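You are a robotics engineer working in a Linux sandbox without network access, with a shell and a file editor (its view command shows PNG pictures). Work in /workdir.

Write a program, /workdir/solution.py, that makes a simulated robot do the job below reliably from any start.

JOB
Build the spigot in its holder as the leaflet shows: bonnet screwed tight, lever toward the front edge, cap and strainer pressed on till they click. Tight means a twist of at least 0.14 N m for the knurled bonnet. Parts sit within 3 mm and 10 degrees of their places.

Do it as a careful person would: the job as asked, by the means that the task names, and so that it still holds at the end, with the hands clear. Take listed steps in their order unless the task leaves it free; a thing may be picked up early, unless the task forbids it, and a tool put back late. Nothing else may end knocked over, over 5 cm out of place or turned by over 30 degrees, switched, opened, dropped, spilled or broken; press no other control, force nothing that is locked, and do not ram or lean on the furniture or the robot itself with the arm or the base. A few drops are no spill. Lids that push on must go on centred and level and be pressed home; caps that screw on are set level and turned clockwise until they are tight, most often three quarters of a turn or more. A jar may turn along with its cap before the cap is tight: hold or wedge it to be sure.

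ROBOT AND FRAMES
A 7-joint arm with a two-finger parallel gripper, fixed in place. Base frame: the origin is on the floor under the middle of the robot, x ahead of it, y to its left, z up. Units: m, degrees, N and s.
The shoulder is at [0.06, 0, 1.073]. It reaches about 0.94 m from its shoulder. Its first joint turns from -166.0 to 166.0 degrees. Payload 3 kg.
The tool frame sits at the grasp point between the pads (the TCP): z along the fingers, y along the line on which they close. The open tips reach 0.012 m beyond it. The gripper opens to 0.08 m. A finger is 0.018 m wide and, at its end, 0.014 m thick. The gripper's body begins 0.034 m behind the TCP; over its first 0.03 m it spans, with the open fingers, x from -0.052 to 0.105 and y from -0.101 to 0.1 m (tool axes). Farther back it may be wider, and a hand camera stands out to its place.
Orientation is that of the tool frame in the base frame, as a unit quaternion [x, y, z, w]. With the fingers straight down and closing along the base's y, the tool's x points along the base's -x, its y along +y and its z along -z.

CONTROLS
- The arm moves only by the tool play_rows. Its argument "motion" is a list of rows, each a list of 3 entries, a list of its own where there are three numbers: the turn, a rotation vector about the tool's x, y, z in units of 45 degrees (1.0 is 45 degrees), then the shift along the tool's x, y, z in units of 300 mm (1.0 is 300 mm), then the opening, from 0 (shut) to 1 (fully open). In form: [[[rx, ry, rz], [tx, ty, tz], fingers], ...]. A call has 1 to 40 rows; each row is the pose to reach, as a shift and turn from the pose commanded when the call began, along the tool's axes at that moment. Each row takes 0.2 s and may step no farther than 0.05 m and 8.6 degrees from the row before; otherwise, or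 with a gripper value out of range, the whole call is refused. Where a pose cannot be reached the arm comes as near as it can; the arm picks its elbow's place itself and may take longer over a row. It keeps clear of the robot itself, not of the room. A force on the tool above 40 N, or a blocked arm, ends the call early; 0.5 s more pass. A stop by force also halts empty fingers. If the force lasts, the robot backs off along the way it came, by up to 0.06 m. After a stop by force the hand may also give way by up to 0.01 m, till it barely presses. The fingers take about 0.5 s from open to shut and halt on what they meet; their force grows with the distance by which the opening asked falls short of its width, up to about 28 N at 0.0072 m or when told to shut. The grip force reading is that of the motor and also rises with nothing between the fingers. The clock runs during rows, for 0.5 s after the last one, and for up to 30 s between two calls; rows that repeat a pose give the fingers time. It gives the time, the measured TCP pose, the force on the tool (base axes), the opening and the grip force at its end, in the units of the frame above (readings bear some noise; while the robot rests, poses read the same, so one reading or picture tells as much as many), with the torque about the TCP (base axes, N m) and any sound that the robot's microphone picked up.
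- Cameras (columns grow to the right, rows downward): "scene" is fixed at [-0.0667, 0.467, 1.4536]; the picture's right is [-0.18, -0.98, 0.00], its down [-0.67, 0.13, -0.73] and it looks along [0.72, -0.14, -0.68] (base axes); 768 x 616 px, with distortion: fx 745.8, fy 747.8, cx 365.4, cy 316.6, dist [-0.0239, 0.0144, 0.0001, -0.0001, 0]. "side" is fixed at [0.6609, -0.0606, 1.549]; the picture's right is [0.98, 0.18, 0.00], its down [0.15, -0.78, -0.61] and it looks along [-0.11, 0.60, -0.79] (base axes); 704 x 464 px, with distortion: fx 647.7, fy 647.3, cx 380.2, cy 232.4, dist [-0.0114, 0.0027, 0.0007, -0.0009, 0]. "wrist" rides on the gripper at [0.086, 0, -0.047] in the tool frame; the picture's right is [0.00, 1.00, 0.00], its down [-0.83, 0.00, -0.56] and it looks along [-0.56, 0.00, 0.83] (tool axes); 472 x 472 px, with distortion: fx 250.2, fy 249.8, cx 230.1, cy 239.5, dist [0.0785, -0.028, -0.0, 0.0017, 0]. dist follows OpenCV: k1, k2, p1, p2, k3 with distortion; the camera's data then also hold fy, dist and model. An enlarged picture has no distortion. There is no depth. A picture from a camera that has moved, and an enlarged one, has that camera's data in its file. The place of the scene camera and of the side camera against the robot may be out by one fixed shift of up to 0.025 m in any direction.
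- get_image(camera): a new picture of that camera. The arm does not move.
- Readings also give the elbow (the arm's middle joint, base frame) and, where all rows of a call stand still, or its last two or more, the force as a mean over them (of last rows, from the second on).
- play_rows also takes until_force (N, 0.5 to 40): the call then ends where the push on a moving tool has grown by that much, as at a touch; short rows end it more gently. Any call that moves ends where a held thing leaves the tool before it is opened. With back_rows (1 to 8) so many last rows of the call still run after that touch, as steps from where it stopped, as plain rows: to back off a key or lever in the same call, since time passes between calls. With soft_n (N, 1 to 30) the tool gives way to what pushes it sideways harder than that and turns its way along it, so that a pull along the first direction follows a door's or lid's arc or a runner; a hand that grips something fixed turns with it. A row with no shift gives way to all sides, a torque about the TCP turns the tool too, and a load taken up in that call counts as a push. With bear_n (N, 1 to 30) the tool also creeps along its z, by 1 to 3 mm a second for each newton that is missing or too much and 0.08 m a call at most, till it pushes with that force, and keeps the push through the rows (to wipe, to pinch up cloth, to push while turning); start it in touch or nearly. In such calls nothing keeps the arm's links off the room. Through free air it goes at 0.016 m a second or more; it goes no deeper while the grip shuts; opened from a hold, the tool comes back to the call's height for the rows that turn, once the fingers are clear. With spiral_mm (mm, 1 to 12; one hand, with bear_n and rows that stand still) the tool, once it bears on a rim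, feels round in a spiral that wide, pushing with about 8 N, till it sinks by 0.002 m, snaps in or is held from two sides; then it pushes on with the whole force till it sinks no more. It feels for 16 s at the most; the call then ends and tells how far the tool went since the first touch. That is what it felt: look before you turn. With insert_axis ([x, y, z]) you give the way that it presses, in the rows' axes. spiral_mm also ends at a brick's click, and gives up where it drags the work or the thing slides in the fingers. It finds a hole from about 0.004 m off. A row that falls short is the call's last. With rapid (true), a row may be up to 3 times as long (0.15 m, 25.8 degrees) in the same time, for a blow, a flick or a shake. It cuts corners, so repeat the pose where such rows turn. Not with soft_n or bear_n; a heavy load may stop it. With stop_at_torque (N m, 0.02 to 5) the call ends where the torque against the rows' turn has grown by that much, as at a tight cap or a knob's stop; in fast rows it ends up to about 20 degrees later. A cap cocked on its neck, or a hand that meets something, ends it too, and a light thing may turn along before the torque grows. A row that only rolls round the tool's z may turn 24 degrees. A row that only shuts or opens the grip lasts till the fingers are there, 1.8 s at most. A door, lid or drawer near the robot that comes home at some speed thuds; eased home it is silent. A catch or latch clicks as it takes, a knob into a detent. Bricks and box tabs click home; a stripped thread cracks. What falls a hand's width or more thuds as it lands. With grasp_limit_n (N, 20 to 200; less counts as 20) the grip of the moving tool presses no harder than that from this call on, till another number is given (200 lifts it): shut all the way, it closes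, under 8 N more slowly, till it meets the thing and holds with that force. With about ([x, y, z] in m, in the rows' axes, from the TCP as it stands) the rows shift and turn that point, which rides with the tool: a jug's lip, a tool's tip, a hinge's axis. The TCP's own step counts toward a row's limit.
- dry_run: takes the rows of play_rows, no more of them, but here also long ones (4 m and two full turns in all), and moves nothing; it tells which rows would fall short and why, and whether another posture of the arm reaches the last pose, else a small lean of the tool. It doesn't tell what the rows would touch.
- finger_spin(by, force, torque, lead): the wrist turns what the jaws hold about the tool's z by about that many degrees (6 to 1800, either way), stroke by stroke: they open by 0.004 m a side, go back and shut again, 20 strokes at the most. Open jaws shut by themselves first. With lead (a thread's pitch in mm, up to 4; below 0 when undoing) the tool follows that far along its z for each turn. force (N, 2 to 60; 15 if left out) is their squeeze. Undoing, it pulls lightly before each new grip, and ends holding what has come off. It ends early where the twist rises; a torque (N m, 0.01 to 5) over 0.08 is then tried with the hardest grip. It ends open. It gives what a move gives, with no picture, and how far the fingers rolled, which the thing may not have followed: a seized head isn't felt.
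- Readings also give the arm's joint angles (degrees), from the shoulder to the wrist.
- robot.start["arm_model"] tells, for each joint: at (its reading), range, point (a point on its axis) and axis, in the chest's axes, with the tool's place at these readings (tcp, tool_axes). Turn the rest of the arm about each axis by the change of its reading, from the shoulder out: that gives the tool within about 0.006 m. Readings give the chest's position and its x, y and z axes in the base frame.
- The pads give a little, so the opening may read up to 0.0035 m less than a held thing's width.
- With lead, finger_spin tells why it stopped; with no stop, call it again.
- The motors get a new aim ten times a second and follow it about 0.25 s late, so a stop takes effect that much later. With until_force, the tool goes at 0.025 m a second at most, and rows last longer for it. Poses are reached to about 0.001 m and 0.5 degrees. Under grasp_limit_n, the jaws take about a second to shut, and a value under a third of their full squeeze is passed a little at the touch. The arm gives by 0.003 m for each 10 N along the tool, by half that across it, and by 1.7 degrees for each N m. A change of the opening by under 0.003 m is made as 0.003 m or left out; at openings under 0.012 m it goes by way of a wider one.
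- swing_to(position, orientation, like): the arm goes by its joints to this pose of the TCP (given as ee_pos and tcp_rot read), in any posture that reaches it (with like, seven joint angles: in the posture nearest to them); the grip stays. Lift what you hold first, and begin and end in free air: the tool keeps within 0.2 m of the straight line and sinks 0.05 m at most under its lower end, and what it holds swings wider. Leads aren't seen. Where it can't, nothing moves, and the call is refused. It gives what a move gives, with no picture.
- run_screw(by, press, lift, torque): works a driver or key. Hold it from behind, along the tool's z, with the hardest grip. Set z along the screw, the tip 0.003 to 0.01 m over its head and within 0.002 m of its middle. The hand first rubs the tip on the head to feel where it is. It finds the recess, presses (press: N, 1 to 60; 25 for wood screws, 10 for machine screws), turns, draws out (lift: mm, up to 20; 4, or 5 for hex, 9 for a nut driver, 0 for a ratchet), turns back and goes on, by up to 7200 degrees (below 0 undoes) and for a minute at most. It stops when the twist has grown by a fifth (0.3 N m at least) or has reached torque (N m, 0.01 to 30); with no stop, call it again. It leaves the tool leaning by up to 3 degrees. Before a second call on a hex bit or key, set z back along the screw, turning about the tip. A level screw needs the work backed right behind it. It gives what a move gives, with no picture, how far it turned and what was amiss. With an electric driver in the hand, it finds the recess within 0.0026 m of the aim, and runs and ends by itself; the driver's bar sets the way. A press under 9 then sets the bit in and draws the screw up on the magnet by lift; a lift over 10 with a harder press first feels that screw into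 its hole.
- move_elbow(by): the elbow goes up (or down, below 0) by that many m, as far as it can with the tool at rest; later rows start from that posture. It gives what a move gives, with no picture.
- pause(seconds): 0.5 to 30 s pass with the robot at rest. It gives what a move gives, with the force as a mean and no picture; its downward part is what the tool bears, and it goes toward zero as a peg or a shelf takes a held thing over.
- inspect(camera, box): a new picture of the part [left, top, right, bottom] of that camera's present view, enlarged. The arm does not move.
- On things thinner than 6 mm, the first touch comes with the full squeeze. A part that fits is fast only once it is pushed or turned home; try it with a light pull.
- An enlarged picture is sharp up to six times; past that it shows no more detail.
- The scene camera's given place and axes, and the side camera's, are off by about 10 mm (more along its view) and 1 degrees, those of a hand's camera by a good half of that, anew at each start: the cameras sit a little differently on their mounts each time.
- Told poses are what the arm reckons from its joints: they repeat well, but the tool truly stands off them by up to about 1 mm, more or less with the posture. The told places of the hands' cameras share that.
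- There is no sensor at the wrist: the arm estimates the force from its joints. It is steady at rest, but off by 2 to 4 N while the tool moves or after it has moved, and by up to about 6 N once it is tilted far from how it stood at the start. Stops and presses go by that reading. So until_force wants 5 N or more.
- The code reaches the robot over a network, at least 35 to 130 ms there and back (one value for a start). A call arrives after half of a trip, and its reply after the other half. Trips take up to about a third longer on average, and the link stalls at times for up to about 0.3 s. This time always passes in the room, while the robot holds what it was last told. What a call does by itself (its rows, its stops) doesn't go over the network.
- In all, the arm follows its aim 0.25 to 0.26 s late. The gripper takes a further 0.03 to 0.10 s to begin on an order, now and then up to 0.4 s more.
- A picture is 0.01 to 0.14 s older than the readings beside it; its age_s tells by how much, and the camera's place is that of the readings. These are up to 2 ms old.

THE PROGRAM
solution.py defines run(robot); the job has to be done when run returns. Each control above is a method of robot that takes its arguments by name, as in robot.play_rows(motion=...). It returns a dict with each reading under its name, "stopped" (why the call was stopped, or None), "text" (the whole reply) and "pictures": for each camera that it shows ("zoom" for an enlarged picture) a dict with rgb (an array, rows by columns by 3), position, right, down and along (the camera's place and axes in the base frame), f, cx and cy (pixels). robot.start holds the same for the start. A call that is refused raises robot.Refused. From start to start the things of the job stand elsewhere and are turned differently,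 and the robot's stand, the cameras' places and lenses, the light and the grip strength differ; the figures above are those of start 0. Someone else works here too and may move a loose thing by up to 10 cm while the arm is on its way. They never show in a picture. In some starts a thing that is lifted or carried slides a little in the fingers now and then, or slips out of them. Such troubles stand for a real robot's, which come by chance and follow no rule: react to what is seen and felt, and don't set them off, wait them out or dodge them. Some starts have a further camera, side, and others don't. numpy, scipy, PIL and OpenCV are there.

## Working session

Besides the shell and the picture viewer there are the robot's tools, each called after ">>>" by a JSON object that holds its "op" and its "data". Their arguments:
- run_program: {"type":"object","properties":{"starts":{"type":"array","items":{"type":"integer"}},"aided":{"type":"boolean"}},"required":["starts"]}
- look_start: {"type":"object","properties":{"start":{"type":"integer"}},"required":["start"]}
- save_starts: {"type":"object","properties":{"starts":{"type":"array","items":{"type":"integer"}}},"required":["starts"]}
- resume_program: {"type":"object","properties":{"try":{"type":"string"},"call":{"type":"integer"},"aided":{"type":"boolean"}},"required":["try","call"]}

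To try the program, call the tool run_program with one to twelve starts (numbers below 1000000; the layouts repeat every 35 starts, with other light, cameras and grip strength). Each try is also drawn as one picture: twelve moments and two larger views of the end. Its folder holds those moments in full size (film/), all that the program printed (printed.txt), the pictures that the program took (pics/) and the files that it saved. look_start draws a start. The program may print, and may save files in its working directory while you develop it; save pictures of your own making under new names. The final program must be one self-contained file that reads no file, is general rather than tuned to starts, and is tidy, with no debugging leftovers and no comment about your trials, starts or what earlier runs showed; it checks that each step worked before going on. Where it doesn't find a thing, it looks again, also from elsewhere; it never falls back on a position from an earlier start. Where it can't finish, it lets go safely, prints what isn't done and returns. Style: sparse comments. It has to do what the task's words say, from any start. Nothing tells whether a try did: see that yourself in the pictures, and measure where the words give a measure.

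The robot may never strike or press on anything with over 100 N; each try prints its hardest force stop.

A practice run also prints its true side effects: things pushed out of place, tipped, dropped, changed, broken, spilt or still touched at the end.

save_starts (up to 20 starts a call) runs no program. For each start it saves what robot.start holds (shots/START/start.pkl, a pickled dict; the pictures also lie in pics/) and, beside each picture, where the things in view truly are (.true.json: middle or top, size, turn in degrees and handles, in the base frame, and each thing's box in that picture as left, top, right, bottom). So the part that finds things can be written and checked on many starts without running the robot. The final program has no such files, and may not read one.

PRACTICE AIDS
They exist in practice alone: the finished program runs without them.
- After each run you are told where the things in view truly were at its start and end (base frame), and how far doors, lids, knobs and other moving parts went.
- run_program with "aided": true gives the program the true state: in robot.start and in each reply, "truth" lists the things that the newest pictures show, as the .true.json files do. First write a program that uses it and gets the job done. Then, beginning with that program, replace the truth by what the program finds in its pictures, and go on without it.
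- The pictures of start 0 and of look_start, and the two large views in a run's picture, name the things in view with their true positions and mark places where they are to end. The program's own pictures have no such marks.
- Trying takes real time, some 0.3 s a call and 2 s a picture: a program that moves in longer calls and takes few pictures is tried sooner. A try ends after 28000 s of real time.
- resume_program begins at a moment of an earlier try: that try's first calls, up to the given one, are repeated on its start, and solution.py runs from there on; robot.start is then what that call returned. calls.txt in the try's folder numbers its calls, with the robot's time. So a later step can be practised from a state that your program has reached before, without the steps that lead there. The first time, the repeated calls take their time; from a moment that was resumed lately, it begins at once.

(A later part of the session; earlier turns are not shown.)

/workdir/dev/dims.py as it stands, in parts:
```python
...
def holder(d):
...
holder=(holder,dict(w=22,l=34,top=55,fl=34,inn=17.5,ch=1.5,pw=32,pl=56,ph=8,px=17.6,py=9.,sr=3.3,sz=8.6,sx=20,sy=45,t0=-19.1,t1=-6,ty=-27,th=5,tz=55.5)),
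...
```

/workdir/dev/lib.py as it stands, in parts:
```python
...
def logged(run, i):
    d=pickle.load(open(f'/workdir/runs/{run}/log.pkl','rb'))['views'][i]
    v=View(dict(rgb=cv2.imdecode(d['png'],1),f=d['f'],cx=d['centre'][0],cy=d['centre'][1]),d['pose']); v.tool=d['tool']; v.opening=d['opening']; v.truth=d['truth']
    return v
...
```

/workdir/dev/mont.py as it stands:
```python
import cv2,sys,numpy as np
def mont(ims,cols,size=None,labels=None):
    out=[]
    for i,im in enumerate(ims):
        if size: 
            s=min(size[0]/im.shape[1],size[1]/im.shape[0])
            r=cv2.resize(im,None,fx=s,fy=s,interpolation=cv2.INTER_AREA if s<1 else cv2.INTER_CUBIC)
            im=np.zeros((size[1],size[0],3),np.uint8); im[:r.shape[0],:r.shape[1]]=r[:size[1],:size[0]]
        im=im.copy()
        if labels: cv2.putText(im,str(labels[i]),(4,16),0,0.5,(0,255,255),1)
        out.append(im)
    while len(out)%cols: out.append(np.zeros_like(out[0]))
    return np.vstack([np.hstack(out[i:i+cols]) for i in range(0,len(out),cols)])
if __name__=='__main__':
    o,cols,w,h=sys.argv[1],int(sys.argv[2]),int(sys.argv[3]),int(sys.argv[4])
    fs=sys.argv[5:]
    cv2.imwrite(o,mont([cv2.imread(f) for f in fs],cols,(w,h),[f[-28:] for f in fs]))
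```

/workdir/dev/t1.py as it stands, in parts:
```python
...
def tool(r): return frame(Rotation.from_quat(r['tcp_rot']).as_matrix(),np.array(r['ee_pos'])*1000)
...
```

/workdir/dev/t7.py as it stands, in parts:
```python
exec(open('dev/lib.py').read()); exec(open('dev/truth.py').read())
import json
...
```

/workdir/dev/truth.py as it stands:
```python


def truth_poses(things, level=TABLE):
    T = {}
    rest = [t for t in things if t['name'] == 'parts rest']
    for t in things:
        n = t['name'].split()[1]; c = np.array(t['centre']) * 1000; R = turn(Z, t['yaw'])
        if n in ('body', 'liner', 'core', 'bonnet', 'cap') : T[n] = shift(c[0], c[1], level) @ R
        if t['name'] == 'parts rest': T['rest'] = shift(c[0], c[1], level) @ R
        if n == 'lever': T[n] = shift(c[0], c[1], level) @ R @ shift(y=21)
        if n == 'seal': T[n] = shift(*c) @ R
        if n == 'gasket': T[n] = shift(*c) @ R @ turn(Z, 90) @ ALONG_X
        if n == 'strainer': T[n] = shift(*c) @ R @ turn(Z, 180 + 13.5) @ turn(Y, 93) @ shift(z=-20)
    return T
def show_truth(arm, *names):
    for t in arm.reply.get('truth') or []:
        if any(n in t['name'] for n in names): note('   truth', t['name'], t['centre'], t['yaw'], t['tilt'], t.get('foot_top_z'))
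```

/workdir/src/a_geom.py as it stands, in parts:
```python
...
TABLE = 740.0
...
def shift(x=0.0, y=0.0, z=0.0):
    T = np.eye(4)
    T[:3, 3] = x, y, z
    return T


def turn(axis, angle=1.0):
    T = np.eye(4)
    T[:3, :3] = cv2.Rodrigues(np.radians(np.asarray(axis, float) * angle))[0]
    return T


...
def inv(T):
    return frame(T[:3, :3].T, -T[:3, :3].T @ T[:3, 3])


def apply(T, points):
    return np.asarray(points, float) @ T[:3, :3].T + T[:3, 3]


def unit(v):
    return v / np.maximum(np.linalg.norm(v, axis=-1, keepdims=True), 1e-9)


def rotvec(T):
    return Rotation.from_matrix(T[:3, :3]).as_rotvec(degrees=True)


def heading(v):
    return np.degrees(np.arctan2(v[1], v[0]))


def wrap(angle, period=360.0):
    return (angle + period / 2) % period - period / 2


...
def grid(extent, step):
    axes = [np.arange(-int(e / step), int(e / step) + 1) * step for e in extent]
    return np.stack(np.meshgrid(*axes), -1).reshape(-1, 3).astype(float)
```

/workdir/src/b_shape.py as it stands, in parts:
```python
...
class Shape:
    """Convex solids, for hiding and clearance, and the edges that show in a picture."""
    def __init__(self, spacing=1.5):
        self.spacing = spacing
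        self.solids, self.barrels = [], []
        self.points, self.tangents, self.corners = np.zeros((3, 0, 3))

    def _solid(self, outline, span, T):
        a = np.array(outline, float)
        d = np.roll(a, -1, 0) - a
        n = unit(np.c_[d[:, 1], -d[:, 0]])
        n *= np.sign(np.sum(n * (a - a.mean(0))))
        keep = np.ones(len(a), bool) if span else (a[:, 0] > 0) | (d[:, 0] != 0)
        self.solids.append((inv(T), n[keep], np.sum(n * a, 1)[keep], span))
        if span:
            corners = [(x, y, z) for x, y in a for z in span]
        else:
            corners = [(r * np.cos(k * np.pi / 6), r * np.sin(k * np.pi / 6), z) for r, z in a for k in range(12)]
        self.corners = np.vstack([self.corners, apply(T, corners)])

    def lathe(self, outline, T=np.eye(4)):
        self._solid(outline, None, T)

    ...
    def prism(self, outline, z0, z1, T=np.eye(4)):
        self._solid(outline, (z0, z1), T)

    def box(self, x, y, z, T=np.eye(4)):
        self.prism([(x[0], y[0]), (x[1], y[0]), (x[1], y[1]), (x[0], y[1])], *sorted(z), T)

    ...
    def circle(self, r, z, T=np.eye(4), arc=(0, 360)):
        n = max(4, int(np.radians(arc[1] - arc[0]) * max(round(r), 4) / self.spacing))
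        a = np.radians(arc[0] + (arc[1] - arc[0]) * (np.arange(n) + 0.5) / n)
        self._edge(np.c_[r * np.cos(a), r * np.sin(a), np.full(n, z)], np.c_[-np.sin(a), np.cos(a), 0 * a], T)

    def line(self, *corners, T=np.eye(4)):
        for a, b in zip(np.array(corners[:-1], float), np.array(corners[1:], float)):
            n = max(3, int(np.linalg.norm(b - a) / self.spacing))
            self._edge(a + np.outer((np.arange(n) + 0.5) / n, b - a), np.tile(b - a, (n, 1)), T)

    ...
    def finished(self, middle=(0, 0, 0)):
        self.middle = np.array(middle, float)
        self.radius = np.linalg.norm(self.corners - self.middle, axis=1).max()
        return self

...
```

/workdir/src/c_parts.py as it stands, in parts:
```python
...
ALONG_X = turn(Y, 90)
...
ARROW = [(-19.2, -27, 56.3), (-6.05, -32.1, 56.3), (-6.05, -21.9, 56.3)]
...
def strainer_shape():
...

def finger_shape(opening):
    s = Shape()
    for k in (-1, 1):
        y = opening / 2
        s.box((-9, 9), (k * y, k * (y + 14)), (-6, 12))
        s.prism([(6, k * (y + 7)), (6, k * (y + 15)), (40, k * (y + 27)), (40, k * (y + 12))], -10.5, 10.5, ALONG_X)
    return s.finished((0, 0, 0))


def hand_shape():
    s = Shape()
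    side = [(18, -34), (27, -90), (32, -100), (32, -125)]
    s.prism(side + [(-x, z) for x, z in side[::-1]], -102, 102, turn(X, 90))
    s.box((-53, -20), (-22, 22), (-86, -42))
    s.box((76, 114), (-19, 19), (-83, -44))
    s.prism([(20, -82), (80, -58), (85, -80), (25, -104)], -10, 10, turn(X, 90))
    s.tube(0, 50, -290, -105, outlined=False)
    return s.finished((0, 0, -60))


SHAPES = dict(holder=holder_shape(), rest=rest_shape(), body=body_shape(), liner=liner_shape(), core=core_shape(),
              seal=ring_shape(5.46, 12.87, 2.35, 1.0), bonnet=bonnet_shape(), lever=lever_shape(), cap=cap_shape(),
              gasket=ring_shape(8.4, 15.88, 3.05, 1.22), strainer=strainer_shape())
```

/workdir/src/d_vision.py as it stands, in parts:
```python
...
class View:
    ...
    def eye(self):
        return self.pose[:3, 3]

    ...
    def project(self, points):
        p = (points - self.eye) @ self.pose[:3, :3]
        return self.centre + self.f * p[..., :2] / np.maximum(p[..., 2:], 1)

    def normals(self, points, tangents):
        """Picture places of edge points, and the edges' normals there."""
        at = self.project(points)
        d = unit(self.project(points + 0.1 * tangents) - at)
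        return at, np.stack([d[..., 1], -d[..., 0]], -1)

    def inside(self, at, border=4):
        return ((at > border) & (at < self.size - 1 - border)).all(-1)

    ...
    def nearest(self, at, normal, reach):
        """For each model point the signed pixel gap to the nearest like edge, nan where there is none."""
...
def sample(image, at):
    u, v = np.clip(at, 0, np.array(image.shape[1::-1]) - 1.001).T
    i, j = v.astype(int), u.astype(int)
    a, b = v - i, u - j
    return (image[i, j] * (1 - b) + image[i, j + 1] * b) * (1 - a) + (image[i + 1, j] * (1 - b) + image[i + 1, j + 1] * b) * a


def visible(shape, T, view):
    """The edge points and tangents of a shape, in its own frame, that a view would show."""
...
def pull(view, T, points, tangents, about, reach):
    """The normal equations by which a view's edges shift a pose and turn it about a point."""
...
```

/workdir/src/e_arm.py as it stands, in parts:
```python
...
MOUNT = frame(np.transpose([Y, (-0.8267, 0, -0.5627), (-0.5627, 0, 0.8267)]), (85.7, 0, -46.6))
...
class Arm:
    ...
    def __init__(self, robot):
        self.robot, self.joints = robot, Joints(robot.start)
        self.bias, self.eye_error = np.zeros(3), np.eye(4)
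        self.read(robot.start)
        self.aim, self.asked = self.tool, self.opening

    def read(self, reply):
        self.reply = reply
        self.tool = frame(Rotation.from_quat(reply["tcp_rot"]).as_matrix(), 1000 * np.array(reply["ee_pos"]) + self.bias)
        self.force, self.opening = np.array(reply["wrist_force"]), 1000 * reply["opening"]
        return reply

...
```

View /workdir/v/m1.png

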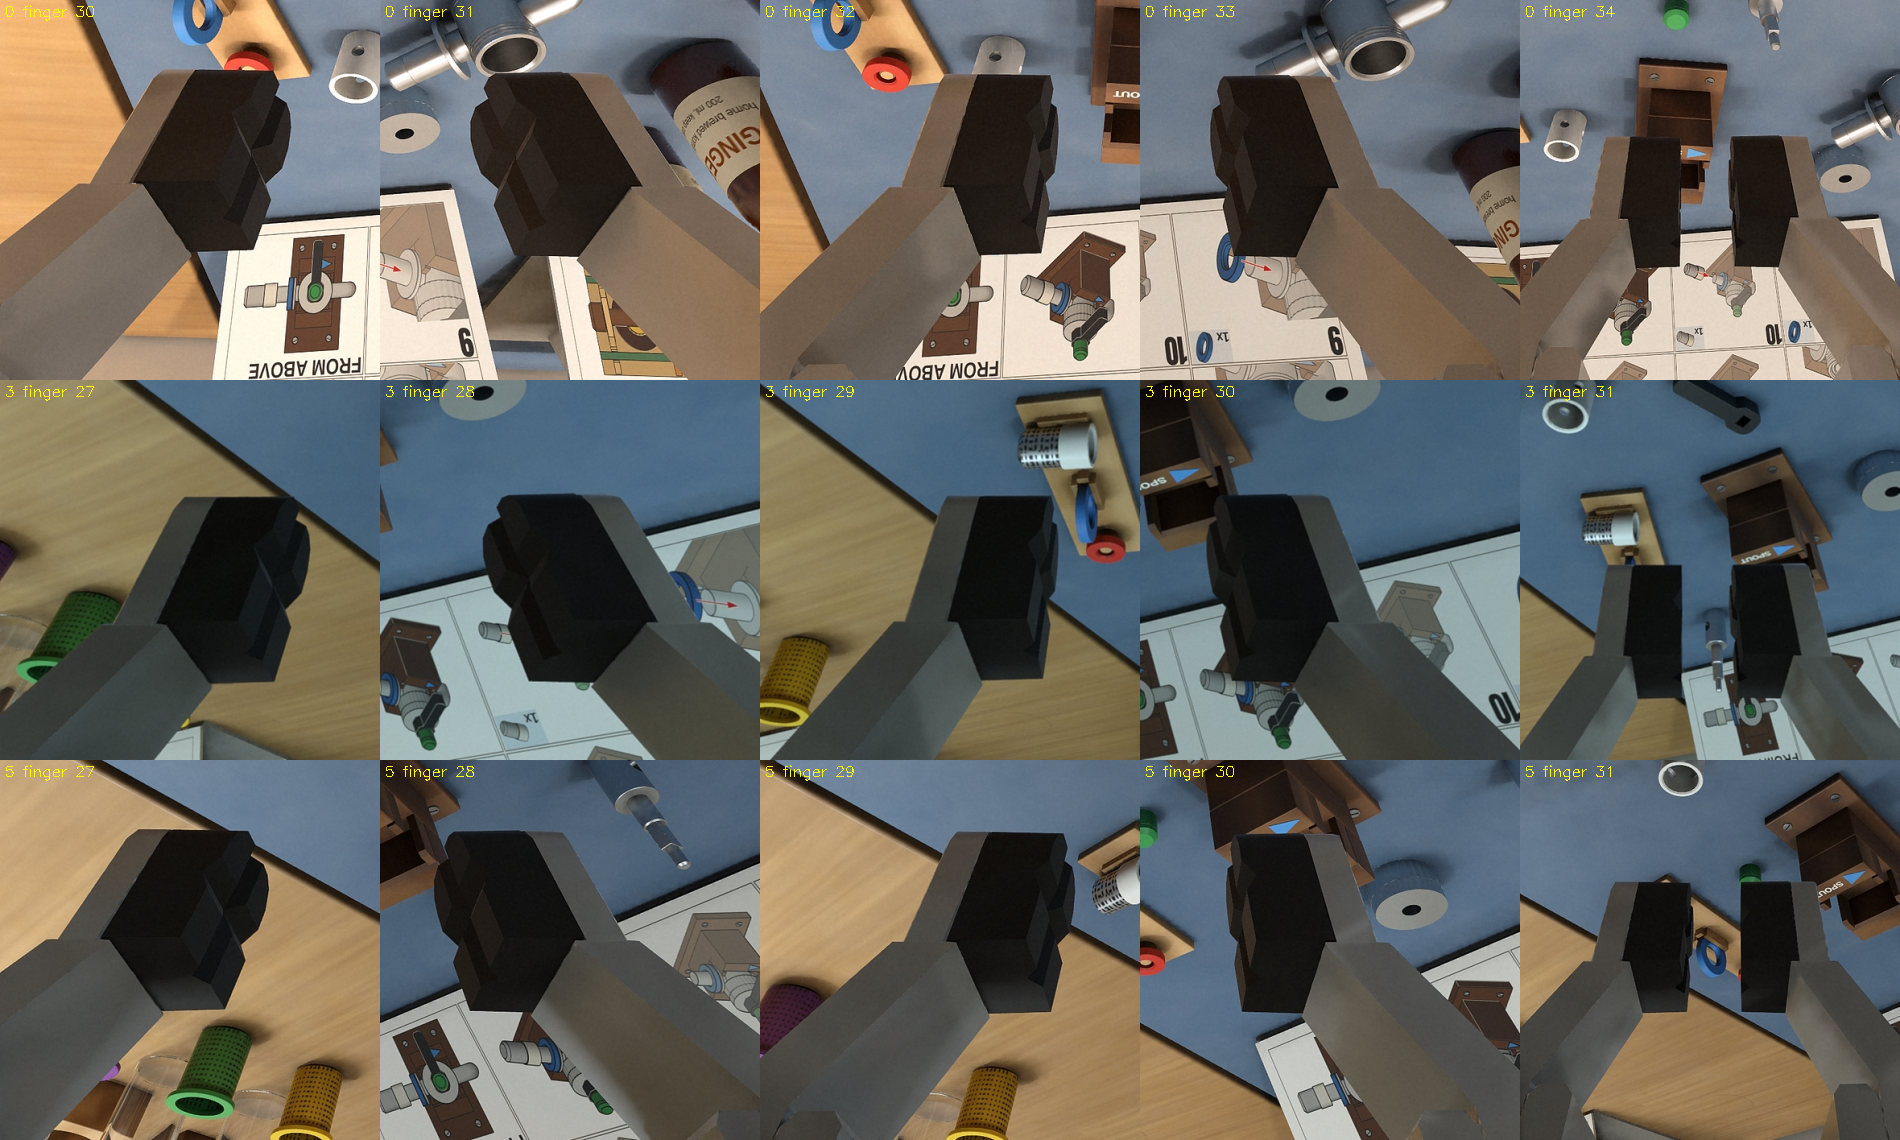

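```bash
cd /workdir && cat > dev/t11.py <<'E'
exec(open('dev/lib.py').read())
S=[0,1,3,4,5,6,7,8,9,11]; D=[]
for s in S:
    d=pickle.load(open(f'runs/030_start{s}/log.pkl','rb')); vs=[]
    for i in d['tags']['finger']:
        v=logged(f'030_start{s}',i); v.pose=MOUNT@d['he']; vs.append(v)
    D.append((d['he'],vs,d['poses']['holder'][2,3]))
    print(s,[round(v.opening,2) for v in vs])
def lines(p):
    return [((7.5,3,p[0]),(7.5,10,p[0])),((-9,3.5,p[1]),(-9,8,p[1])),((9+p[2],p[3],-4+p[6]),(8+p[7],p[4],8)),((9,p[5],-4),(8+p[7],p[8],8))]
def model(p,o):
    P=[];Tn=[];I=[]
    for j,(a,b) in enumerate(lines(p)):
        a=np.array(a,float);b=np.array(b,float)
        for k in(-1,1):
            q=a+np.outer(np.linspace(0,1,8),b-a); q[:,1]=k*(q[:,1]+o/2); P.append(q); Tn.append(np.tile(unit((b-a)*(1,k,1)),(8,1))); I+= [j]*8
    return np.vstack(P),np.vstack(Tn),np.array(I)
p=np.array([10.73,-5.58,0,13.7,13,9.2,0,0,8.5]); t=np.zeros((len(S),3))
O=[80,80,40,40,10]
for reach in (14,10,6,4,3,2):
    obs=[]
    for n,(he,vs,_) in enumerate(D):
        for v,o in zip(vs,O):
            P,Tn,I=model(p,o); at,nr=v.normals(P+t[n],Tn); g=v.nearest(at,nr,reach); ok=np.isfinite(g)&v.inside(at)
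            obs.append((n,v,o,ok,at[ok]+g[ok,None]*nr[ok],nr[ok],I[ok]))
    def res(x):
        pp=x[:9];tt=x[9:].reshape(-1,3);out=[]
        for n,v,o,ok,tg,nr,I in obs: out.append(np.sum((v.project(model(pp,o)[0][ok]+tt[n])-tg)*nr,1))
        return np.r_[np.concatenate(out),(tt/(0.3,0.3,1)).ravel(),pp[6]*100,pp[2],pp[7]]
    r=least_squares(res,np.r_[p,t.ravel()],loss='soft_l1',f_scale=1); p=r.x[:9];t=r.x[9:].reshape(-1,3)
    I=np.concatenate([o[-1] for o in obs]); print(reach,p.round(2),[(int((I==j).sum()),r.fun[:len(I)][I==j].std().round(2)) for j in range(4)])
for n in range(len(S)): print(S[n],t[n].round(2),round(D[n][2],2))
ims=[]
for n in (0,2):
  for v,o in zip(D[n][1],O):
    im=v.rgb.copy()
    for a in v.project(model(p,o)[0]+t[n]): cv2.circle(im,tuple(np.rint(a).astype(int)),2,(0,255,0),-1)
    ims.append(im)
cv2.imwrite('v/m1.png',mont(ims,5,(330,330),['']*10))
E
python3 dev/t11.py
```

```text
0 [80.0, 80.0, 40.0, 40.0, 10.0]
1 [80.0, 80.0, 40.0, 40.0, 9.9]
3 [80.0, 80.0, 40.2, 40.2, 10.1]
4 [79.9, 79.9, 39.9, 39.9, 9.9]
5 [80.0, 80.0, 40.0, 40.0, 10.0]
6 [80.0, 80.0, 40.0, 40.0, 9.9]
7 [80.0, 80.0, 40.0, 40.0, 10.0]
8 [80.0, 80.0, 40.0, 40.0, 10.0]
9 [80.0, 80.0, 40.0, 40.0, 9.9]
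11 [80.0, 80.0, 40.0, 40.0, 9.9]
14 [11.42 -4.79  0.04 14.26 14.21  9.42 -0.    0.94  9.35] [(480, np.float64(2.35)), (472, np.float64(4.62)), (463, np.float64(0.85)), (480, np.float64(4.06))]
10 [11.3  -4.88 -0.16 14.3  14.27  9.37  0.    0.79  9.48] [(480, np.float64(0.87)), (480, np.float64(0.84)), (480, np.float64(0.64)), (480, np.float64(0.45))]
6 [11.26 -4.93 -0.21 14.32 14.27  9.38  0.    0.78  9.49] [(480, np.float64(0.83)), (480, np.float64(0.67)), (480, np.float64(0.61)), (480, np.float64(0.37))]
4 [11.24 -4.95 -0.22 14.33 14.28  9.38  0.    0.76  9.49] [(480, np.float64(0.82)), (477, np.float64(0.67)), (480, np.float64(0.61)), (480, np.float64(0.37))]
3 [11.24 -4.95 -0.22 14.33 14.28  9.38 -0.    0.76  9.49] [(479, np.float64(0.81)), (475, np.float64(0.65)), (480, np.float64(0.61)), (480, np.float64(0.37))]
2 [11.25 -4.95 -0.22 14.33 14.28  9.38 -0.    0.77  9.49] [(476, np.float64(0.8)), (473, np.float64(0.63)), (480, np.float64(0.61)), (480, np.float64(0.35))]
0 [-0.06 -0.28 -0.03] 739.7
1 [-0.13  0.58 -0.14] 740.16
3 [-0.11 -0.04  0.03] 739.08
4 [-0.09  0.22  0.14] 739.38
5 [-0.03  0.19  0.46] 738.79
6 [-0.08 -0.11 -0.22] 739.63
7 [-0.26  0.15 -0.21] 739.37
8 [-0.12  0.23  0.85] 737.89
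9 [-0.03  0.2   0.23] 739.59
11 [-0.02  0.05 -0.37] 739.98
```

View /workdir/v/m1.png

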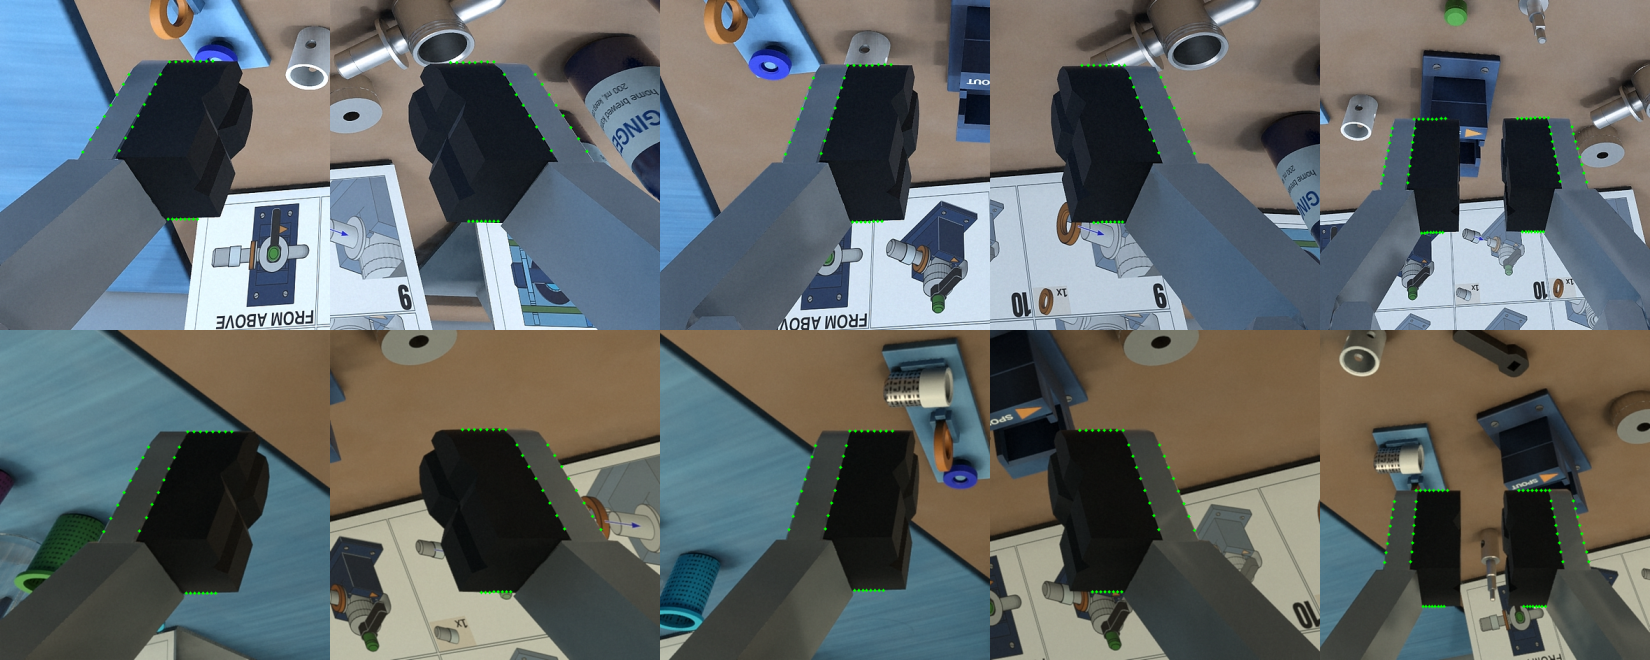

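```bash
cd /workdir && sed -i 's|(tt/(0.3,0.3,1)).ravel()|((tt-(0,0,0.55))/(0.1,0.3,0.3)).ravel()|' dev/t11.py && python3 dev/t11.py | tail -11 | head -4; cat > dev/t12.py <<'E'
exec(open('dev/lib.py').read())
import json
for s in [0,1,3,4,5,6,7,8,9,11]:
    d=pickle.load(open(f'runs/030_start{s}/log.pkl','rb')); H=d['poses']['holder']; seen={}
    for v in d['views']:
        for t in v['truth'] or []:
            if 'leaflet' in t['name'] or 'bottle' in t['name'] or 'rest' in t['name']: seen[t['name']+str(t['centre'])]=t
    print(s,[(t['name'].split()[-1][:4],apply(inv(H),1000*np.array(t['centre'])).round().astype(int).tolist(),round(wrap(t['yaw']-heading(H[:3,0])))) for t in sorted(seen.values(),key=lambda t:t['name'])])
print([t for t in seen.values() if 'rest' not in t['name']][:2]); print([t for t in seen.values() if 'leaf' in t['name']])
E
python3 dev/t12.py; cat dev/mont.py
```

```text
2 [10.68 -5.5  -0.27 14.33 14.26  9.36  0.    0.72  9.49] [(476, np.float64(0.8)), (473, np.float64(0.64)), (477, np.float64(0.59)), (480, np.float64(0.34))]
0 [-0.   -0.29  0.49] 739.7
1 [-0.08  0.57  0.39] 740.16
3 [-0.06 -0.04  0.56] 739.08
0 [('bott', [-312, -89, 72], -25), ('bott', [-312, -4, 72], 0), ('bott', [-312, 81, 72], 25), ('rest', [-480, -130, 9], 0), ('rest', [161, -27, 8], 15), ('leaf', [-31, 277, 133], 14)]
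1 [('bott', [-312, -91, 72], -25), ('bott', [-312, -6, 72], 0), ('bott', [-312, 79, 72], 25), ('rest', [-480, -131, 9], 0), ('rest', [120, 50, 8], -12), ('leaf', [0, 313, 133], 8)]
3 [('bott', [-311, -89, 73], -25), ('bott', [-311, -4, 73], 0), ('bott', [-311, 81, 73], 25), ('rest', [-479, -129, 10], 0), ('rest', [125, 2, 9], -20), ('leaf', [-11, 314, 134], 0)]
4 [('bott', [-312, -6, 73], 0), ('bott', [-313, -91, 73], -25), ('bott', [-312, 79, 73], 25), ('rest', [-480, -131, 10], 0), ('rest', [138, 36, 8], -9), ('leaf', [-68, 330, 134], -8)]
5 [('bott', [-312, -89, 73], -25), ('bott', [-312, -4, 73], 0), ('bott', [-312, 81, 73], 25), ('rest', [-480, -129, 10], 0), ('rest', [153, 21, 9], -2), ('leaf', [-35, 322, 135], 4)]
6 [('bott', [-311, -91, 72], -25), ('bott', [-311, -6, 72], 0), ('bott', [-311, 79, 72], 25), ('rest', [-479, -130, 9], 0), ('rest', [169, -7, 8], -7), ('leaf', [-16, 322, 134], 6)]
7 [('bott', [-311, -91, 72], -25), ('bott', [-312, -6, 72], 0), ('bott', [-312, 79, 72], 25), ('rest', [-479, -131, 9], 0), ('rest', [117, 61, 9], -7), ('leaf', [-26, 325, 134], -9)]
8 [('bott', [-313, -91, 74], -25), ('bott', [-313, -6, 74], 0), ('bott', [-313, 79, 74], 25), ('rest', [-481, -131, 11], 0), ('rest', [120, 57, 10], 2), ('leaf', [-24, 328, 136], -9)]
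9 [('bott', [-311, -90, 73], -25), ('bott', [-311, -5, 73], 0), ('bott', [-311, 80, 73], 25), ('rest', [-479, -130, 10], 0), ('rest', [84, 46, 8], 21), ('leaf', [-10, 343, 134], -5)]
11 [('bott', [-312, -91, 72], -25), ('bott', [-312, -6, 72], 0), ('bott', [-312, 79, 72], 25), ('rest', [-480, -130, 9], 0), ('rest', [89, 33, 8], 17), ('leaf', [-20, 324, 133], -6)]
[{'name': 'gift bottle', 'centre': [0.173, 0.415, 0.812], 'size': [0.052, 0.051, 0.145], 'yaw': -25.0, 'tilt': 0, 'foot_top_z': [0.74, 0.885]}, {'name': 'gift bottle', 'centre': [0.173, 0.5, 0.812], 'size': [0.052, 0.051, 0.145], 'yaw': 0.0, 'tilt': 0, 'foot_top_z': [0.74, 0.885]}]
[{'name': 'spigot leaflet', 'centre': [0.465, 0.83, 0.873], 'size': [0.42, 0.193, 0.265], 'yaw': -6.0, 'tilt': 0, 'foot_top_z': [0.74, 1.005]}]
import cv2,sys,numpy as np
def mont(ims,cols,size=None,labels=None):
    out=[]
    for i,im in enumerate(ims):
        if size: 
            s=min(size[0]/im.shape[1],size[1]/im.shape[0])
            r=cv2.resize(im,None,fx=s,fy=s,interpolation=cv2.INTER_AREA if s<1 else cv2.INTER_CUBIC)
            im=np.zeros((size[1],size[0],3),np.uint8); im[:r.shape[0],:r.shape[1]]=r[:size[1],:size[0]]
        im=im.copy()
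        if labels: cv2.putText(im,str(labels[i]),(4,16),0,0.5,(0,255,255),1)
        out.append(im)
    while len(out)%cols: out.append(np.zeros_like(out[0]))
    return np.vstack([np.hstack(out[i:i+cols]) for i in range(0,len(out),cols)])
if __name__=='__main__':
    o,cols,w,h=sys.argv[1],int(sys.argv[2]),int(sys.argv[3]),int(sys.argv[4])
    fs=sys.argv[5:]
    cv2.imwrite(o,mont([cv2.imread(f) for f in fs],cols,(w,h),[f[-28:] for f in fs]))
```

```bash
cd /workdir && python3 - <<'E'
import re
p='src/b_shape.py'; s=open(p).read()
s=s.replace("self.solids, self.barrels = [], []","self.solids, self.hulls, self.barrels = [], [], []")
s=s.replace("        self.corners = np.vstack([self.corners, apply(T, corners)])\n","        self.hulls.append(apply(T, corners))\n        self.corners = np.vstack(self.hulls)\n")
s=s.replace("self.points, self.tangents, self.corners = np.zeros((3, 0, 3))","self.points, self.tangents = np.zeros((2, 0, 3))")
open(p,'w').write(s)
p='src/c_parts.py'; s=open(p).read()
s=s.replace('''def hand_shape():''','''def pad_shape():
    """The edges that the wrist camera sees of the open fingers."""
    s = Shape(0.8)
    for k in (-1, 1):
        s.box((-7, 7), (k * 41, k * 48), (-4, 9))
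        s.line((7.5, k * 43, 10.68), (7.5, k * 50, 10.68))
        s.line((-9, k * 43.5, -5.5), (-9, k * 48, -5.5))
        s.line((8.73, k * 54.33, -4), (8.72, k * 54.26, 8))
        s.line((9, k * 49.36, -4), (8.72, k * 49.49, 8))
    s.solids = []
    return s.finished((0, 0, 0))


def hand_shape():''')
s=s.replace('''def finger_shape(opening):''','''def bottle_shape():
    s = Shape(3.0)
    s.lathe([(0, 0), (28, 0), (28, 100), (17, 125), (17, 147), (0, 147)])
    return s.finished((0, 0, 70))


def leaflet_shape():
    """A wall that leans back from the leaflet's front edge."""
    s = Shape()
    s.prism([(0, -3), (-270, 85), (-270, 200), (0, 200)], -700, 400, ALONG_X)
    return s.finished((0, 0, 0))


def finger_shape(opening):''')
s=s.replace("strainer=strainer_shape())","strainer=strainer_shape(), leaflet=leaflet_shape())")
open(p,'w').write(s)
p='src/e_arm.py'; s=open(p).read()
s=s.replace("self.aim, self.asked = self.tool, self.opening","self.aim, self.asked = self.tool, 80.0")
open(p,'w').write(s)
E
cat > dev/t13.py <<'E'
exec(open('dev/lib.py').read())
import json
ims=[]
for s in [0,4,7]:
    d=pickle.load(open(f'runs/030_start{s}/log.pkl','rb')); H=d['poses']['holder']
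    for i in d['tags']['first'][-1:]+d['tags']['over'][:1]:
        v=logged(f'030_start{s}',i); v.pose=v.tool@MOUNT@d['he']; im=v.rgb[:,:,::-1].copy()
        for t in v.truth:
            c=1000*np.array(t['centre']); T=shift(c[0],c[1],740)@turn(Z,t['yaw'])
            if 'spigot leaflet' in t['name']:
                for yy,col in ((0,(0,0,255)),(96,(0,255,0))):
                    P=v.project(apply(T,[(-210,yy,265),(-210,-96,0),(210,-96,0),(210,yy,265)])); cv2.polylines(im,[P.astype(np.int32)],True,col,1)
            if 'bottle' in t['name']:
                for r,z in (26,0),(26,85),(14,145):
                    P=v.project(apply(T,[(r*np.cos(a),r*np.sin(a),z) for a in np.arange(0,6.3,.3)])); cv2.polylines(im,[P.astype(np.int32)],True,(0,0,255),1)
        ims.append(im)
cv2.imwrite('v/m1.png',mont(ims,3,(520,520)))
E
python3 dev/t13.py
```

```text
(no output)
```

View /workdir/v/m1.png

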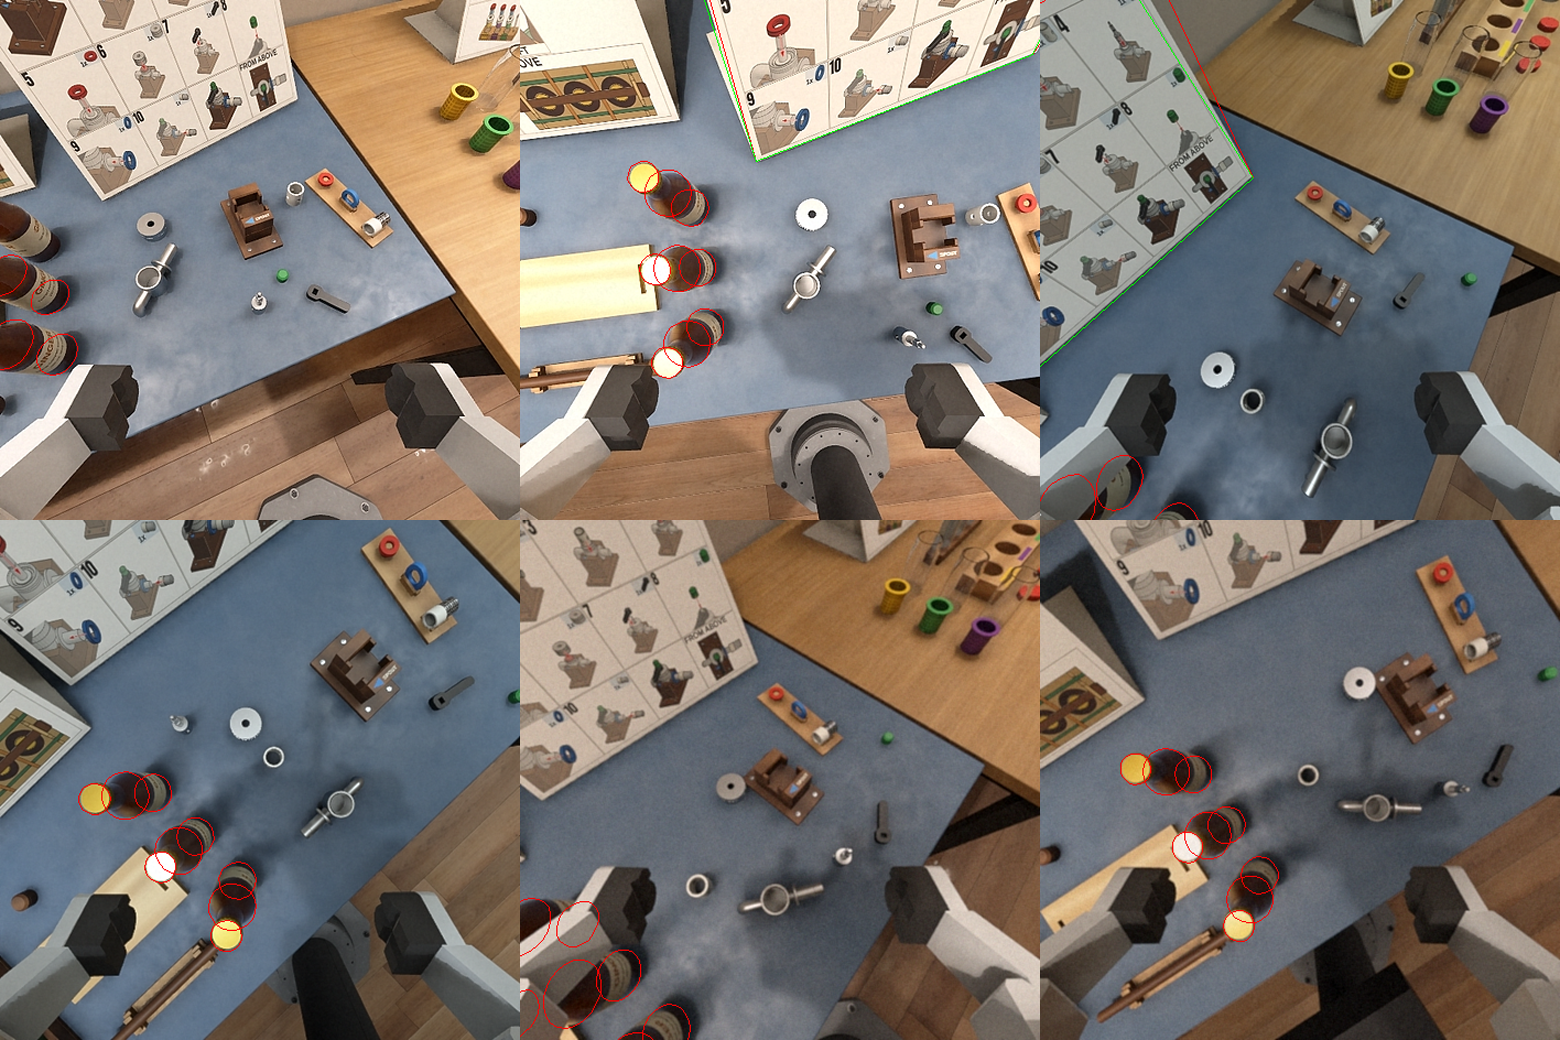

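```bash
cd /workdir && python3 - <<'E'
p='src/c_parts.py'; s=open(p).read()
s=s.replace("s.prism([(0, -3), (-270, 85), (-270, 200), (0, 200)], -700, 400, ALONG_X)","s.prism([(0, -5), (-275, 175), (-275, 220), (0, 220)], -650, 260, ALONG_X)")
s=s.replace("s.lathe([(0, 0), (28, 0), (28, 100), (17, 125), (17, 147), (0, 147)])","s.lathe([(0, 0), (29, 0), (29, 100), (17, 147), (0, 147)])")
s=s.replace("        s.box((-7, 7), (k * 41, k * 48), (-4, 9))\n","").replace("    s.solids = []\n    return s.finished((0, 0, 0))","    return s.finished((0, 0, 0))")
s=s.replace("strainer=strainer_shape(), leaflet=leaflet_shape())","strainer=strainer_shape(),\n              leaflet=leaflet_shape(), bottle=bottle_shape(), pads=pad_shape())")
open(p,'w').write(s)
p='src/b_shape.py'; s=open(p).read()
s=s.replace("self.points, self.tangents = np.zeros((2, 0, 3))","self.points, self.tangents, self.corners = np.zeros((3, 0, 3))")
s=s.replace("np.linalg.norm(self.corners - self.middle, axis=1).max()","np.linalg.norm(self.corners - self.middle, axis=1).max(initial=0)")
open(p,'w').write(s)
E
cat > src/f_find.py <<'E'


# ---------------------------------------------------------------- finding things

RING = np.array([turn(Z, a)[:3, 0] for a in range(0, 360, 20)])


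def tints(view):
    """Redness against blue and against green for each pixel, as logs of ratios, and the log of brightness."""
    r, g, b = np.log(cv2.GaussianBlur(view.rgb.astype(np.float32), (0, 0), 1.0) + 6).transpose(2, 0, 1)
    return r - b, r - g, (r + g + b) / 3


def shares(view, mask, points):
    """For each row of points, the share that falls on a mask."""
    at = view.project(points)
    u, v = np.clip(np.rint(at).astype(int), 0, view.size - 1).transpose(2, 0, 1)
    return (mask[v, u] & view.inside(at)).mean(1)


def peaks(places, score, least, apart, count):
    """The places with the highest scores, keeping apart."""
    score, found = score.copy(), []
    while len(found) < count and score.max(initial=0) > least:
        found.append(places[score.argmax()])
        score[np.linalg.norm(places - found[-1], axis=1) < apart] = 0
    return found


def covered(view, things, margin):
    """Which pixels show one of things, a list of (shape, pose), or lie within margin of it."""
    mask = np.zeros(view.rgb.shape[:2], np.uint8)
    for shape, T in things:
        for corners in shape.hulls:
            at = np.clip(view.project(apply(T, corners)), -3e4, 3e4)
            cv2.fillConvexPoly(mask, cv2.convexHull(at.astype(np.int32)), 1)
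    return cv2.dilate(mask, np.ones((2 * margin + 1,) * 2, np.uint8)) > 0


def holder_spots(view, shoulder):
    """Places in reach where something of the holder's colour and size stands on the bench, the likeliest first."""
    places = np.r_[shoulder[:2], TABLE] + grid((900, 900, 0), 8)
    places = places[(np.linalg.norm(places - shoulder, axis=1) < 950) & view.inside(view.project(places))]
    warmth, redness, light = tints(view)
    brown = (warmth > 0.25) & (redness > 0.17) & (light < np.percentile(light, 90) - 0.45)
    score = shares(view, brown, places[:, None] + np.vstack([22 * RING + 8 * Z, 22 * RING + 45 * Z, 36 * RING + 8 * Z]))
    score *= shares(view, warmth < 0.05, places[:, None] + np.vstack([95 * RING, 125 * RING]))
    return peaks(places, score, 0.15, 70, 3)


def arrow_first(view, holder):
    """The holder's pose, or its half turn: the one that has the blue arrow where the picture shows it."""
    weights = np.array([(2, 1, 1), (1, 2, 1), (1, 1, 2), (4 / 3,) * 3]) / 4
    warmth = tints(view)[0]
    return min((holder, holder @ turn(Z, 180)), key=lambda T: sample(warmth, view.project(apply(T, weights @ ARROW))).mean())


def against_bench(view, holder):
    """The tints of a view less those of the bench round the holder."""
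    at = view.project(apply(holder, grid((250, 150, 0), 10)))
    at = at[view.inside(at)]
    return [tint - (np.median(sample(tint, at)) if len(at) else np.median(tint)) for tint in tints(view)]


def find_leaflet(view, holder):
    """Where the bench's colour gives way to the leaflet's behind the holder: (pose, score)."""
    warmth = against_bench(view, holder)[0]
    poses = np.array([holder @ shift(y=y) @ turn(Z, a) for y in range(100, 340, 4) for a in range(-30, 31, 2)])
    face, front = (np.array([(x, y, z) for x in range(-140, 141, 20) for y, z in row])
                   for row in ([(4, 5), (9, 12)], [(-6, 0), (-16, 0)]))
    face, front = (points @ poses[:, :3, :3].transpose(0, 2, 1) + poses[:, None, :3, 3] for points in (face, front))
    score = shares(view, warmth > 0.22, face) * shares(view, warmth < 0.22, front)
    return poses[score.argmax()], score.max()


def find_bottles(view, holder):
    """Places where a light cap stands over a brown shoulder."""
    warmth, _, light = against_bench(view, holder)
    places = apply(holder, grid((460, 260, 0), 4))
    score = shares(view, (warmth > 0.2) & (light > 0.3), places[:, None] + np.vstack([4 * RING[::3], 10 * RING]) + 145 * Z)
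    score *= shares(view, (warmth > 0.3) & (light < -0.1), places[:, None] + np.vstack([23 * RING + 92 * Z, 19 * RING + 104 * Z]))
    return peaks(places, score, 0.4, 50, 6)


def part_spots(view, holder, known):
    """Places on the bench with edges that none of the known things explains, the likeliest first."""
    u, v = np.rint(view.edge_at).astype(int).T
    edges = np.zeros(view.rgb.shape[:2], np.float32)
    edges[v, u] = np.minimum(view.edge_strength, 0.5)
    explained = covered(view, known, 3)
    places = apply(holder, grid((380, 280, 0), 5) + 14 * Z)
    places = places[view.inside(view.project(places))]
    density = sample(cv2.GaussianBlur(edges * ~explained, (0, 0), 7), view.project(places))
    bench = shares(view, (abs(against_bench(view, holder)[0]) < 0.25) | explained, places[:, None] + np.vstack([45 * RING, 70 * RING]))
    return peaks(places, np.minimum(density, 0.03 + density / 5) * bench ** 2, 0.004, 28, 16)


def calibrate(sightings, pads, holder):
    """The wrist camera's error on its mount and the holder's pose that suit all that the camera saw.

    sightings of the holder and pads, those of the open fingers, are lists of (view, pose)."""
    terms = []
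    for name, seen in ("holder", sightings), ("pads", pads):
        shape = SHAPES[name]
        for view, T in seen:
            stiffness = pull(view, T, *visible(shape, T, view), apply(T, shape.middle), 0.25)[0]
            weight = np.linalg.cholesky(np.linalg.inv(np.linalg.inv(stiffness + 1e-3 * np.eye(6)) + 0.005 * np.eye(6))).T
            terms.append((shape.middle, view.tool, inv(view.pose) @ T, weight, name == "pads"))

    def poses(v):
        return shift(*v[:3]) @ turn(v[3:6]), shift(v[6], v[7], TABLE + v[8]) @ turn(v[9:]) @ turn(Z, heading(holder[:3, 0]))

    def residuals(v):
        error, H = poses(v)
        out = [v[:3] / 6, v[3:6] / 0.6, v[8:11] / (0.7, 0.1, 0.1)]
        for middle, tool, relative, weight, own in terms:
            T, expected = tool @ MOUNT @ error @ relative, tool if own else H
            out.append(weight @ np.r_[apply(T, middle) - apply(expected, middle), rotvec(T @ inv(expected))])
        return np.concatenate(out)

    fit = least_squares(residuals, np.r_[np.zeros(6), holder[:2, 3], np.zeros(4)], loss="soft_l1", f_scale=2)
    return *poses(fit.x), fit.fun[9:].std()
E
cat > dev/t14.py <<'E'
exec(open('dev/lib.py').read()); exec(open('dev/truth.py').read())
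ims=[]
for s in [0,1,3,4,5,6,7,8,9,11]:
    run=f'030_start{s}'; d=pickle.load(open(f'runs/{run}/log.pkl','rb')); H=d['poses']['holder']
    things={t['name']+('' if 'bottle' not in t['name'] else str(t['centre'])):t for v in d['views'] for t in v['truth'] or [] if t['name'].split()[1]!='rest' or t['name']=='parts rest'}
    tp={t['name'].split()[1]:1000*np.array(t['centre']) for t in things.values() if t['name'].split()[1] in ('body','liner','core','bonnet','lever','cap','rest')}
    L=things['spigot leaflet']; c=1000*np.array(L['centre']); LT=shift(c[0],c[1],740)@turn(Z,L['yaw'])@shift(y=-96)
    B=[1000*np.array(t['centre']) for t in things.values() if 'bottle' in t['name']]
    for i in d['tags']['first'][-1:]+d['tags']['over']:
        v=logged(run,i); v.pose=v.tool@MOUNT@d['he']; t0=time.time()
        T,sc=find_leaflet(v,H); D=inv(LT)@T; bs=find_bottles(v,H)
        known=[(SHAPES['holder'],H),(SHAPES['leaflet'],LT),(finger_shape(80),v.tool)]+[(SHAPES['bottle'],shift(b[0],b[1],740)) for b in B]
        sp=part_spots(v,H,known)
        rank={n:next((k for k,p in enumerate(sp) if np.hypot(*(p-c)[:2])<(60 if n=='rest' else 30)),None) for n,c in tp.items()}
        print(s,i,'leaf %.2f dy %.0f da %.0f'%(sc,D[1,3],heading(D[:3,0])),'bott',[int(min(np.hypot(*(b-x)[:2]) for x in B)) for b in bs],len(sp),list(rank.values()),'%.1f'%(time.time()-t0))
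        im=v.rgb[:,:,::-1].copy()
        for k,p in enumerate(sp): cv2.putText(im,str(k),tuple(v.project(p).astype(int)),0,0.5,(0,0,255),2)
        if s in (1,3,7): ims.append(im)
cv2.imwrite('v/m1.png',mont(ims,3,(472,472)))
E
python3 dev/t14.py
```

```text
0 3 leaf 1.00 dy -2 da -0 bott [479, 335, 126, 467, 438] 16 [0, 11, 2, 5, 4, 3, None] 0.3
0 5 leaf 1.00 dy 2 da -0 bott [124, 335] 16 [0, 10, 3, 2, 7, 5, None] 0.2
0 15 leaf 0.97 dy -2 da -0 bott [354] 16 [7, 5, 0, 3, 2, 1, 11] 0.2
1 0 leaf 1.00 dy 0 da 0 bott [236, 8, 351, 454, 258] 16 [None, 0, 1, 2, 3, 5, 6] 0.2
1 2 leaf 0.66 dy 0 da -2 bott [207, 128, 1, 3] 16 [None, 0, 1, 2, 4, 5, 12] 0.2
1 13 leaf 0.93 dy 0 da 0 bott [442] 16 [15, 0, None, 1, 3, 2, 7] 0.2
3 0 leaf 1.00 dy -2 da 0 bott [752, 255, 706, 333] 16 [0, 8, 5, 2, 4, None, 15] 0.2
3 2 leaf 0.69 dy -2 da 0 bott [134, 220, 3] 16 [0, None, 8, 2, 4, None, 10] 0.2
3 11 leaf 0.74 dy -2 da 2 bott [224] 16 [7, 6, 3, 0, 2, None, 5] 0.3
4 0 leaf 0.93 dy 0 da 0 bott [761, 302, 100, 721] 16 [0, 1, None, 2, 3, 13, 9] 0.2
4 2 leaf 0.58 dy 0 da -2 bott [202, 2, 116, 3] 16 [0, 3, 2, 4, 7, None, 11] 0.2
4 13 leaf 0.68 dy 0 da 2 bott [430, 252] 16 [1, 0, None, 2, None, 11, 6] 0.2
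5 0 leaf 1.00 dy 0 da -0 bott [450, 740, 232, 66, 326, 628] 16 [1, 0, 4, 3, 5, None, 7] 0.2
5 2 leaf 0.54 dy -4 da -0 bott [181, 0, 0, 120] 16 [1, 0, 3, 4, 5, 15, None] 0.2
5 12 leaf 1.00 dy -4 da -0 bott [410, 268] 16 [1, 0, None, 2, 3, 7, 9] 0.2
6 0 leaf 1.00 dy 1 da -0 bott [358, 363] 16 [0, 1, 5, 3, 6, 9, None] 0.2
6 2 leaf 1.00 dy 1 da -2 bott [278, 133, 95, 2] 16 [1, 0, 4, 2, 6, None, None] 0.3
6 12 leaf 0.66 dy -3 da -0 bott [525] 16 [6, 13, 3, 1, 4, 5, 7] 0.2
7 0 leaf 1.00 dy 1 da 1 bott [277, 83, 332, 764, 711] 16 [1, 0, 3, 4, 6, 13, 8] 0.2
7 2 leaf 0.90 dy 1 da -1 bott [212, 100, 121] 16 [1, 0, 2, 3, 4, None, 13] 0.2
7 13 leaf 0.63 dy 1 da 3 bott [460] 16 [1, 0, 4, 5, None, 14, 11] 0.2
8 0 leaf 1.00 dy 1 da -1 bott [444, 753, 330, 632, 226, 85] 16 [0, 1, 2, 3, 5, 7, 10] 0.2
8 2 leaf 0.69 dy 1 da -3 bott [2, 171, 99] 16 [0, 2, 4, 1, 8, 6, None] 0.2
8 12 leaf 0.77 dy 1 da 1 bott [329, 422] 16 [1, None, 0, 3, None, 4, 8] 0.2
9 0 leaf 1.00 dy -2 da -1 bott [223, 62, 343, 248, 752] 16 [1, 0, 8, 2, 4, 6, 11] 0.3
9 2 leaf 0.49 dy -2 da -3 bott [205, 121, 3] 16 [0, 1, 5, 2, 6, 14, 9] 0.2
9 12 leaf 0.54 dy -2 da 3 bott [] 16 [0, None, 3, 2, 6, 4, 11] 0.2
11 0 leaf 1.00 dy -2 da 0 bott [452, 752, 262, 81, 334, 442] 16 [2, 0, 1, 6, 3, 5, 8] 0.2
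11 2 leaf 0.58 dy -2 da 0 bott [207, 1, 2, 123, 126] 16 [5, 0, 1, None, 3, 2, 7] 0.2
11 13 leaf 0.74 dy -2 da 0 bott [431, 255] 16 [2, 0, 1, 8, 12, 3, 10] 0.2
```

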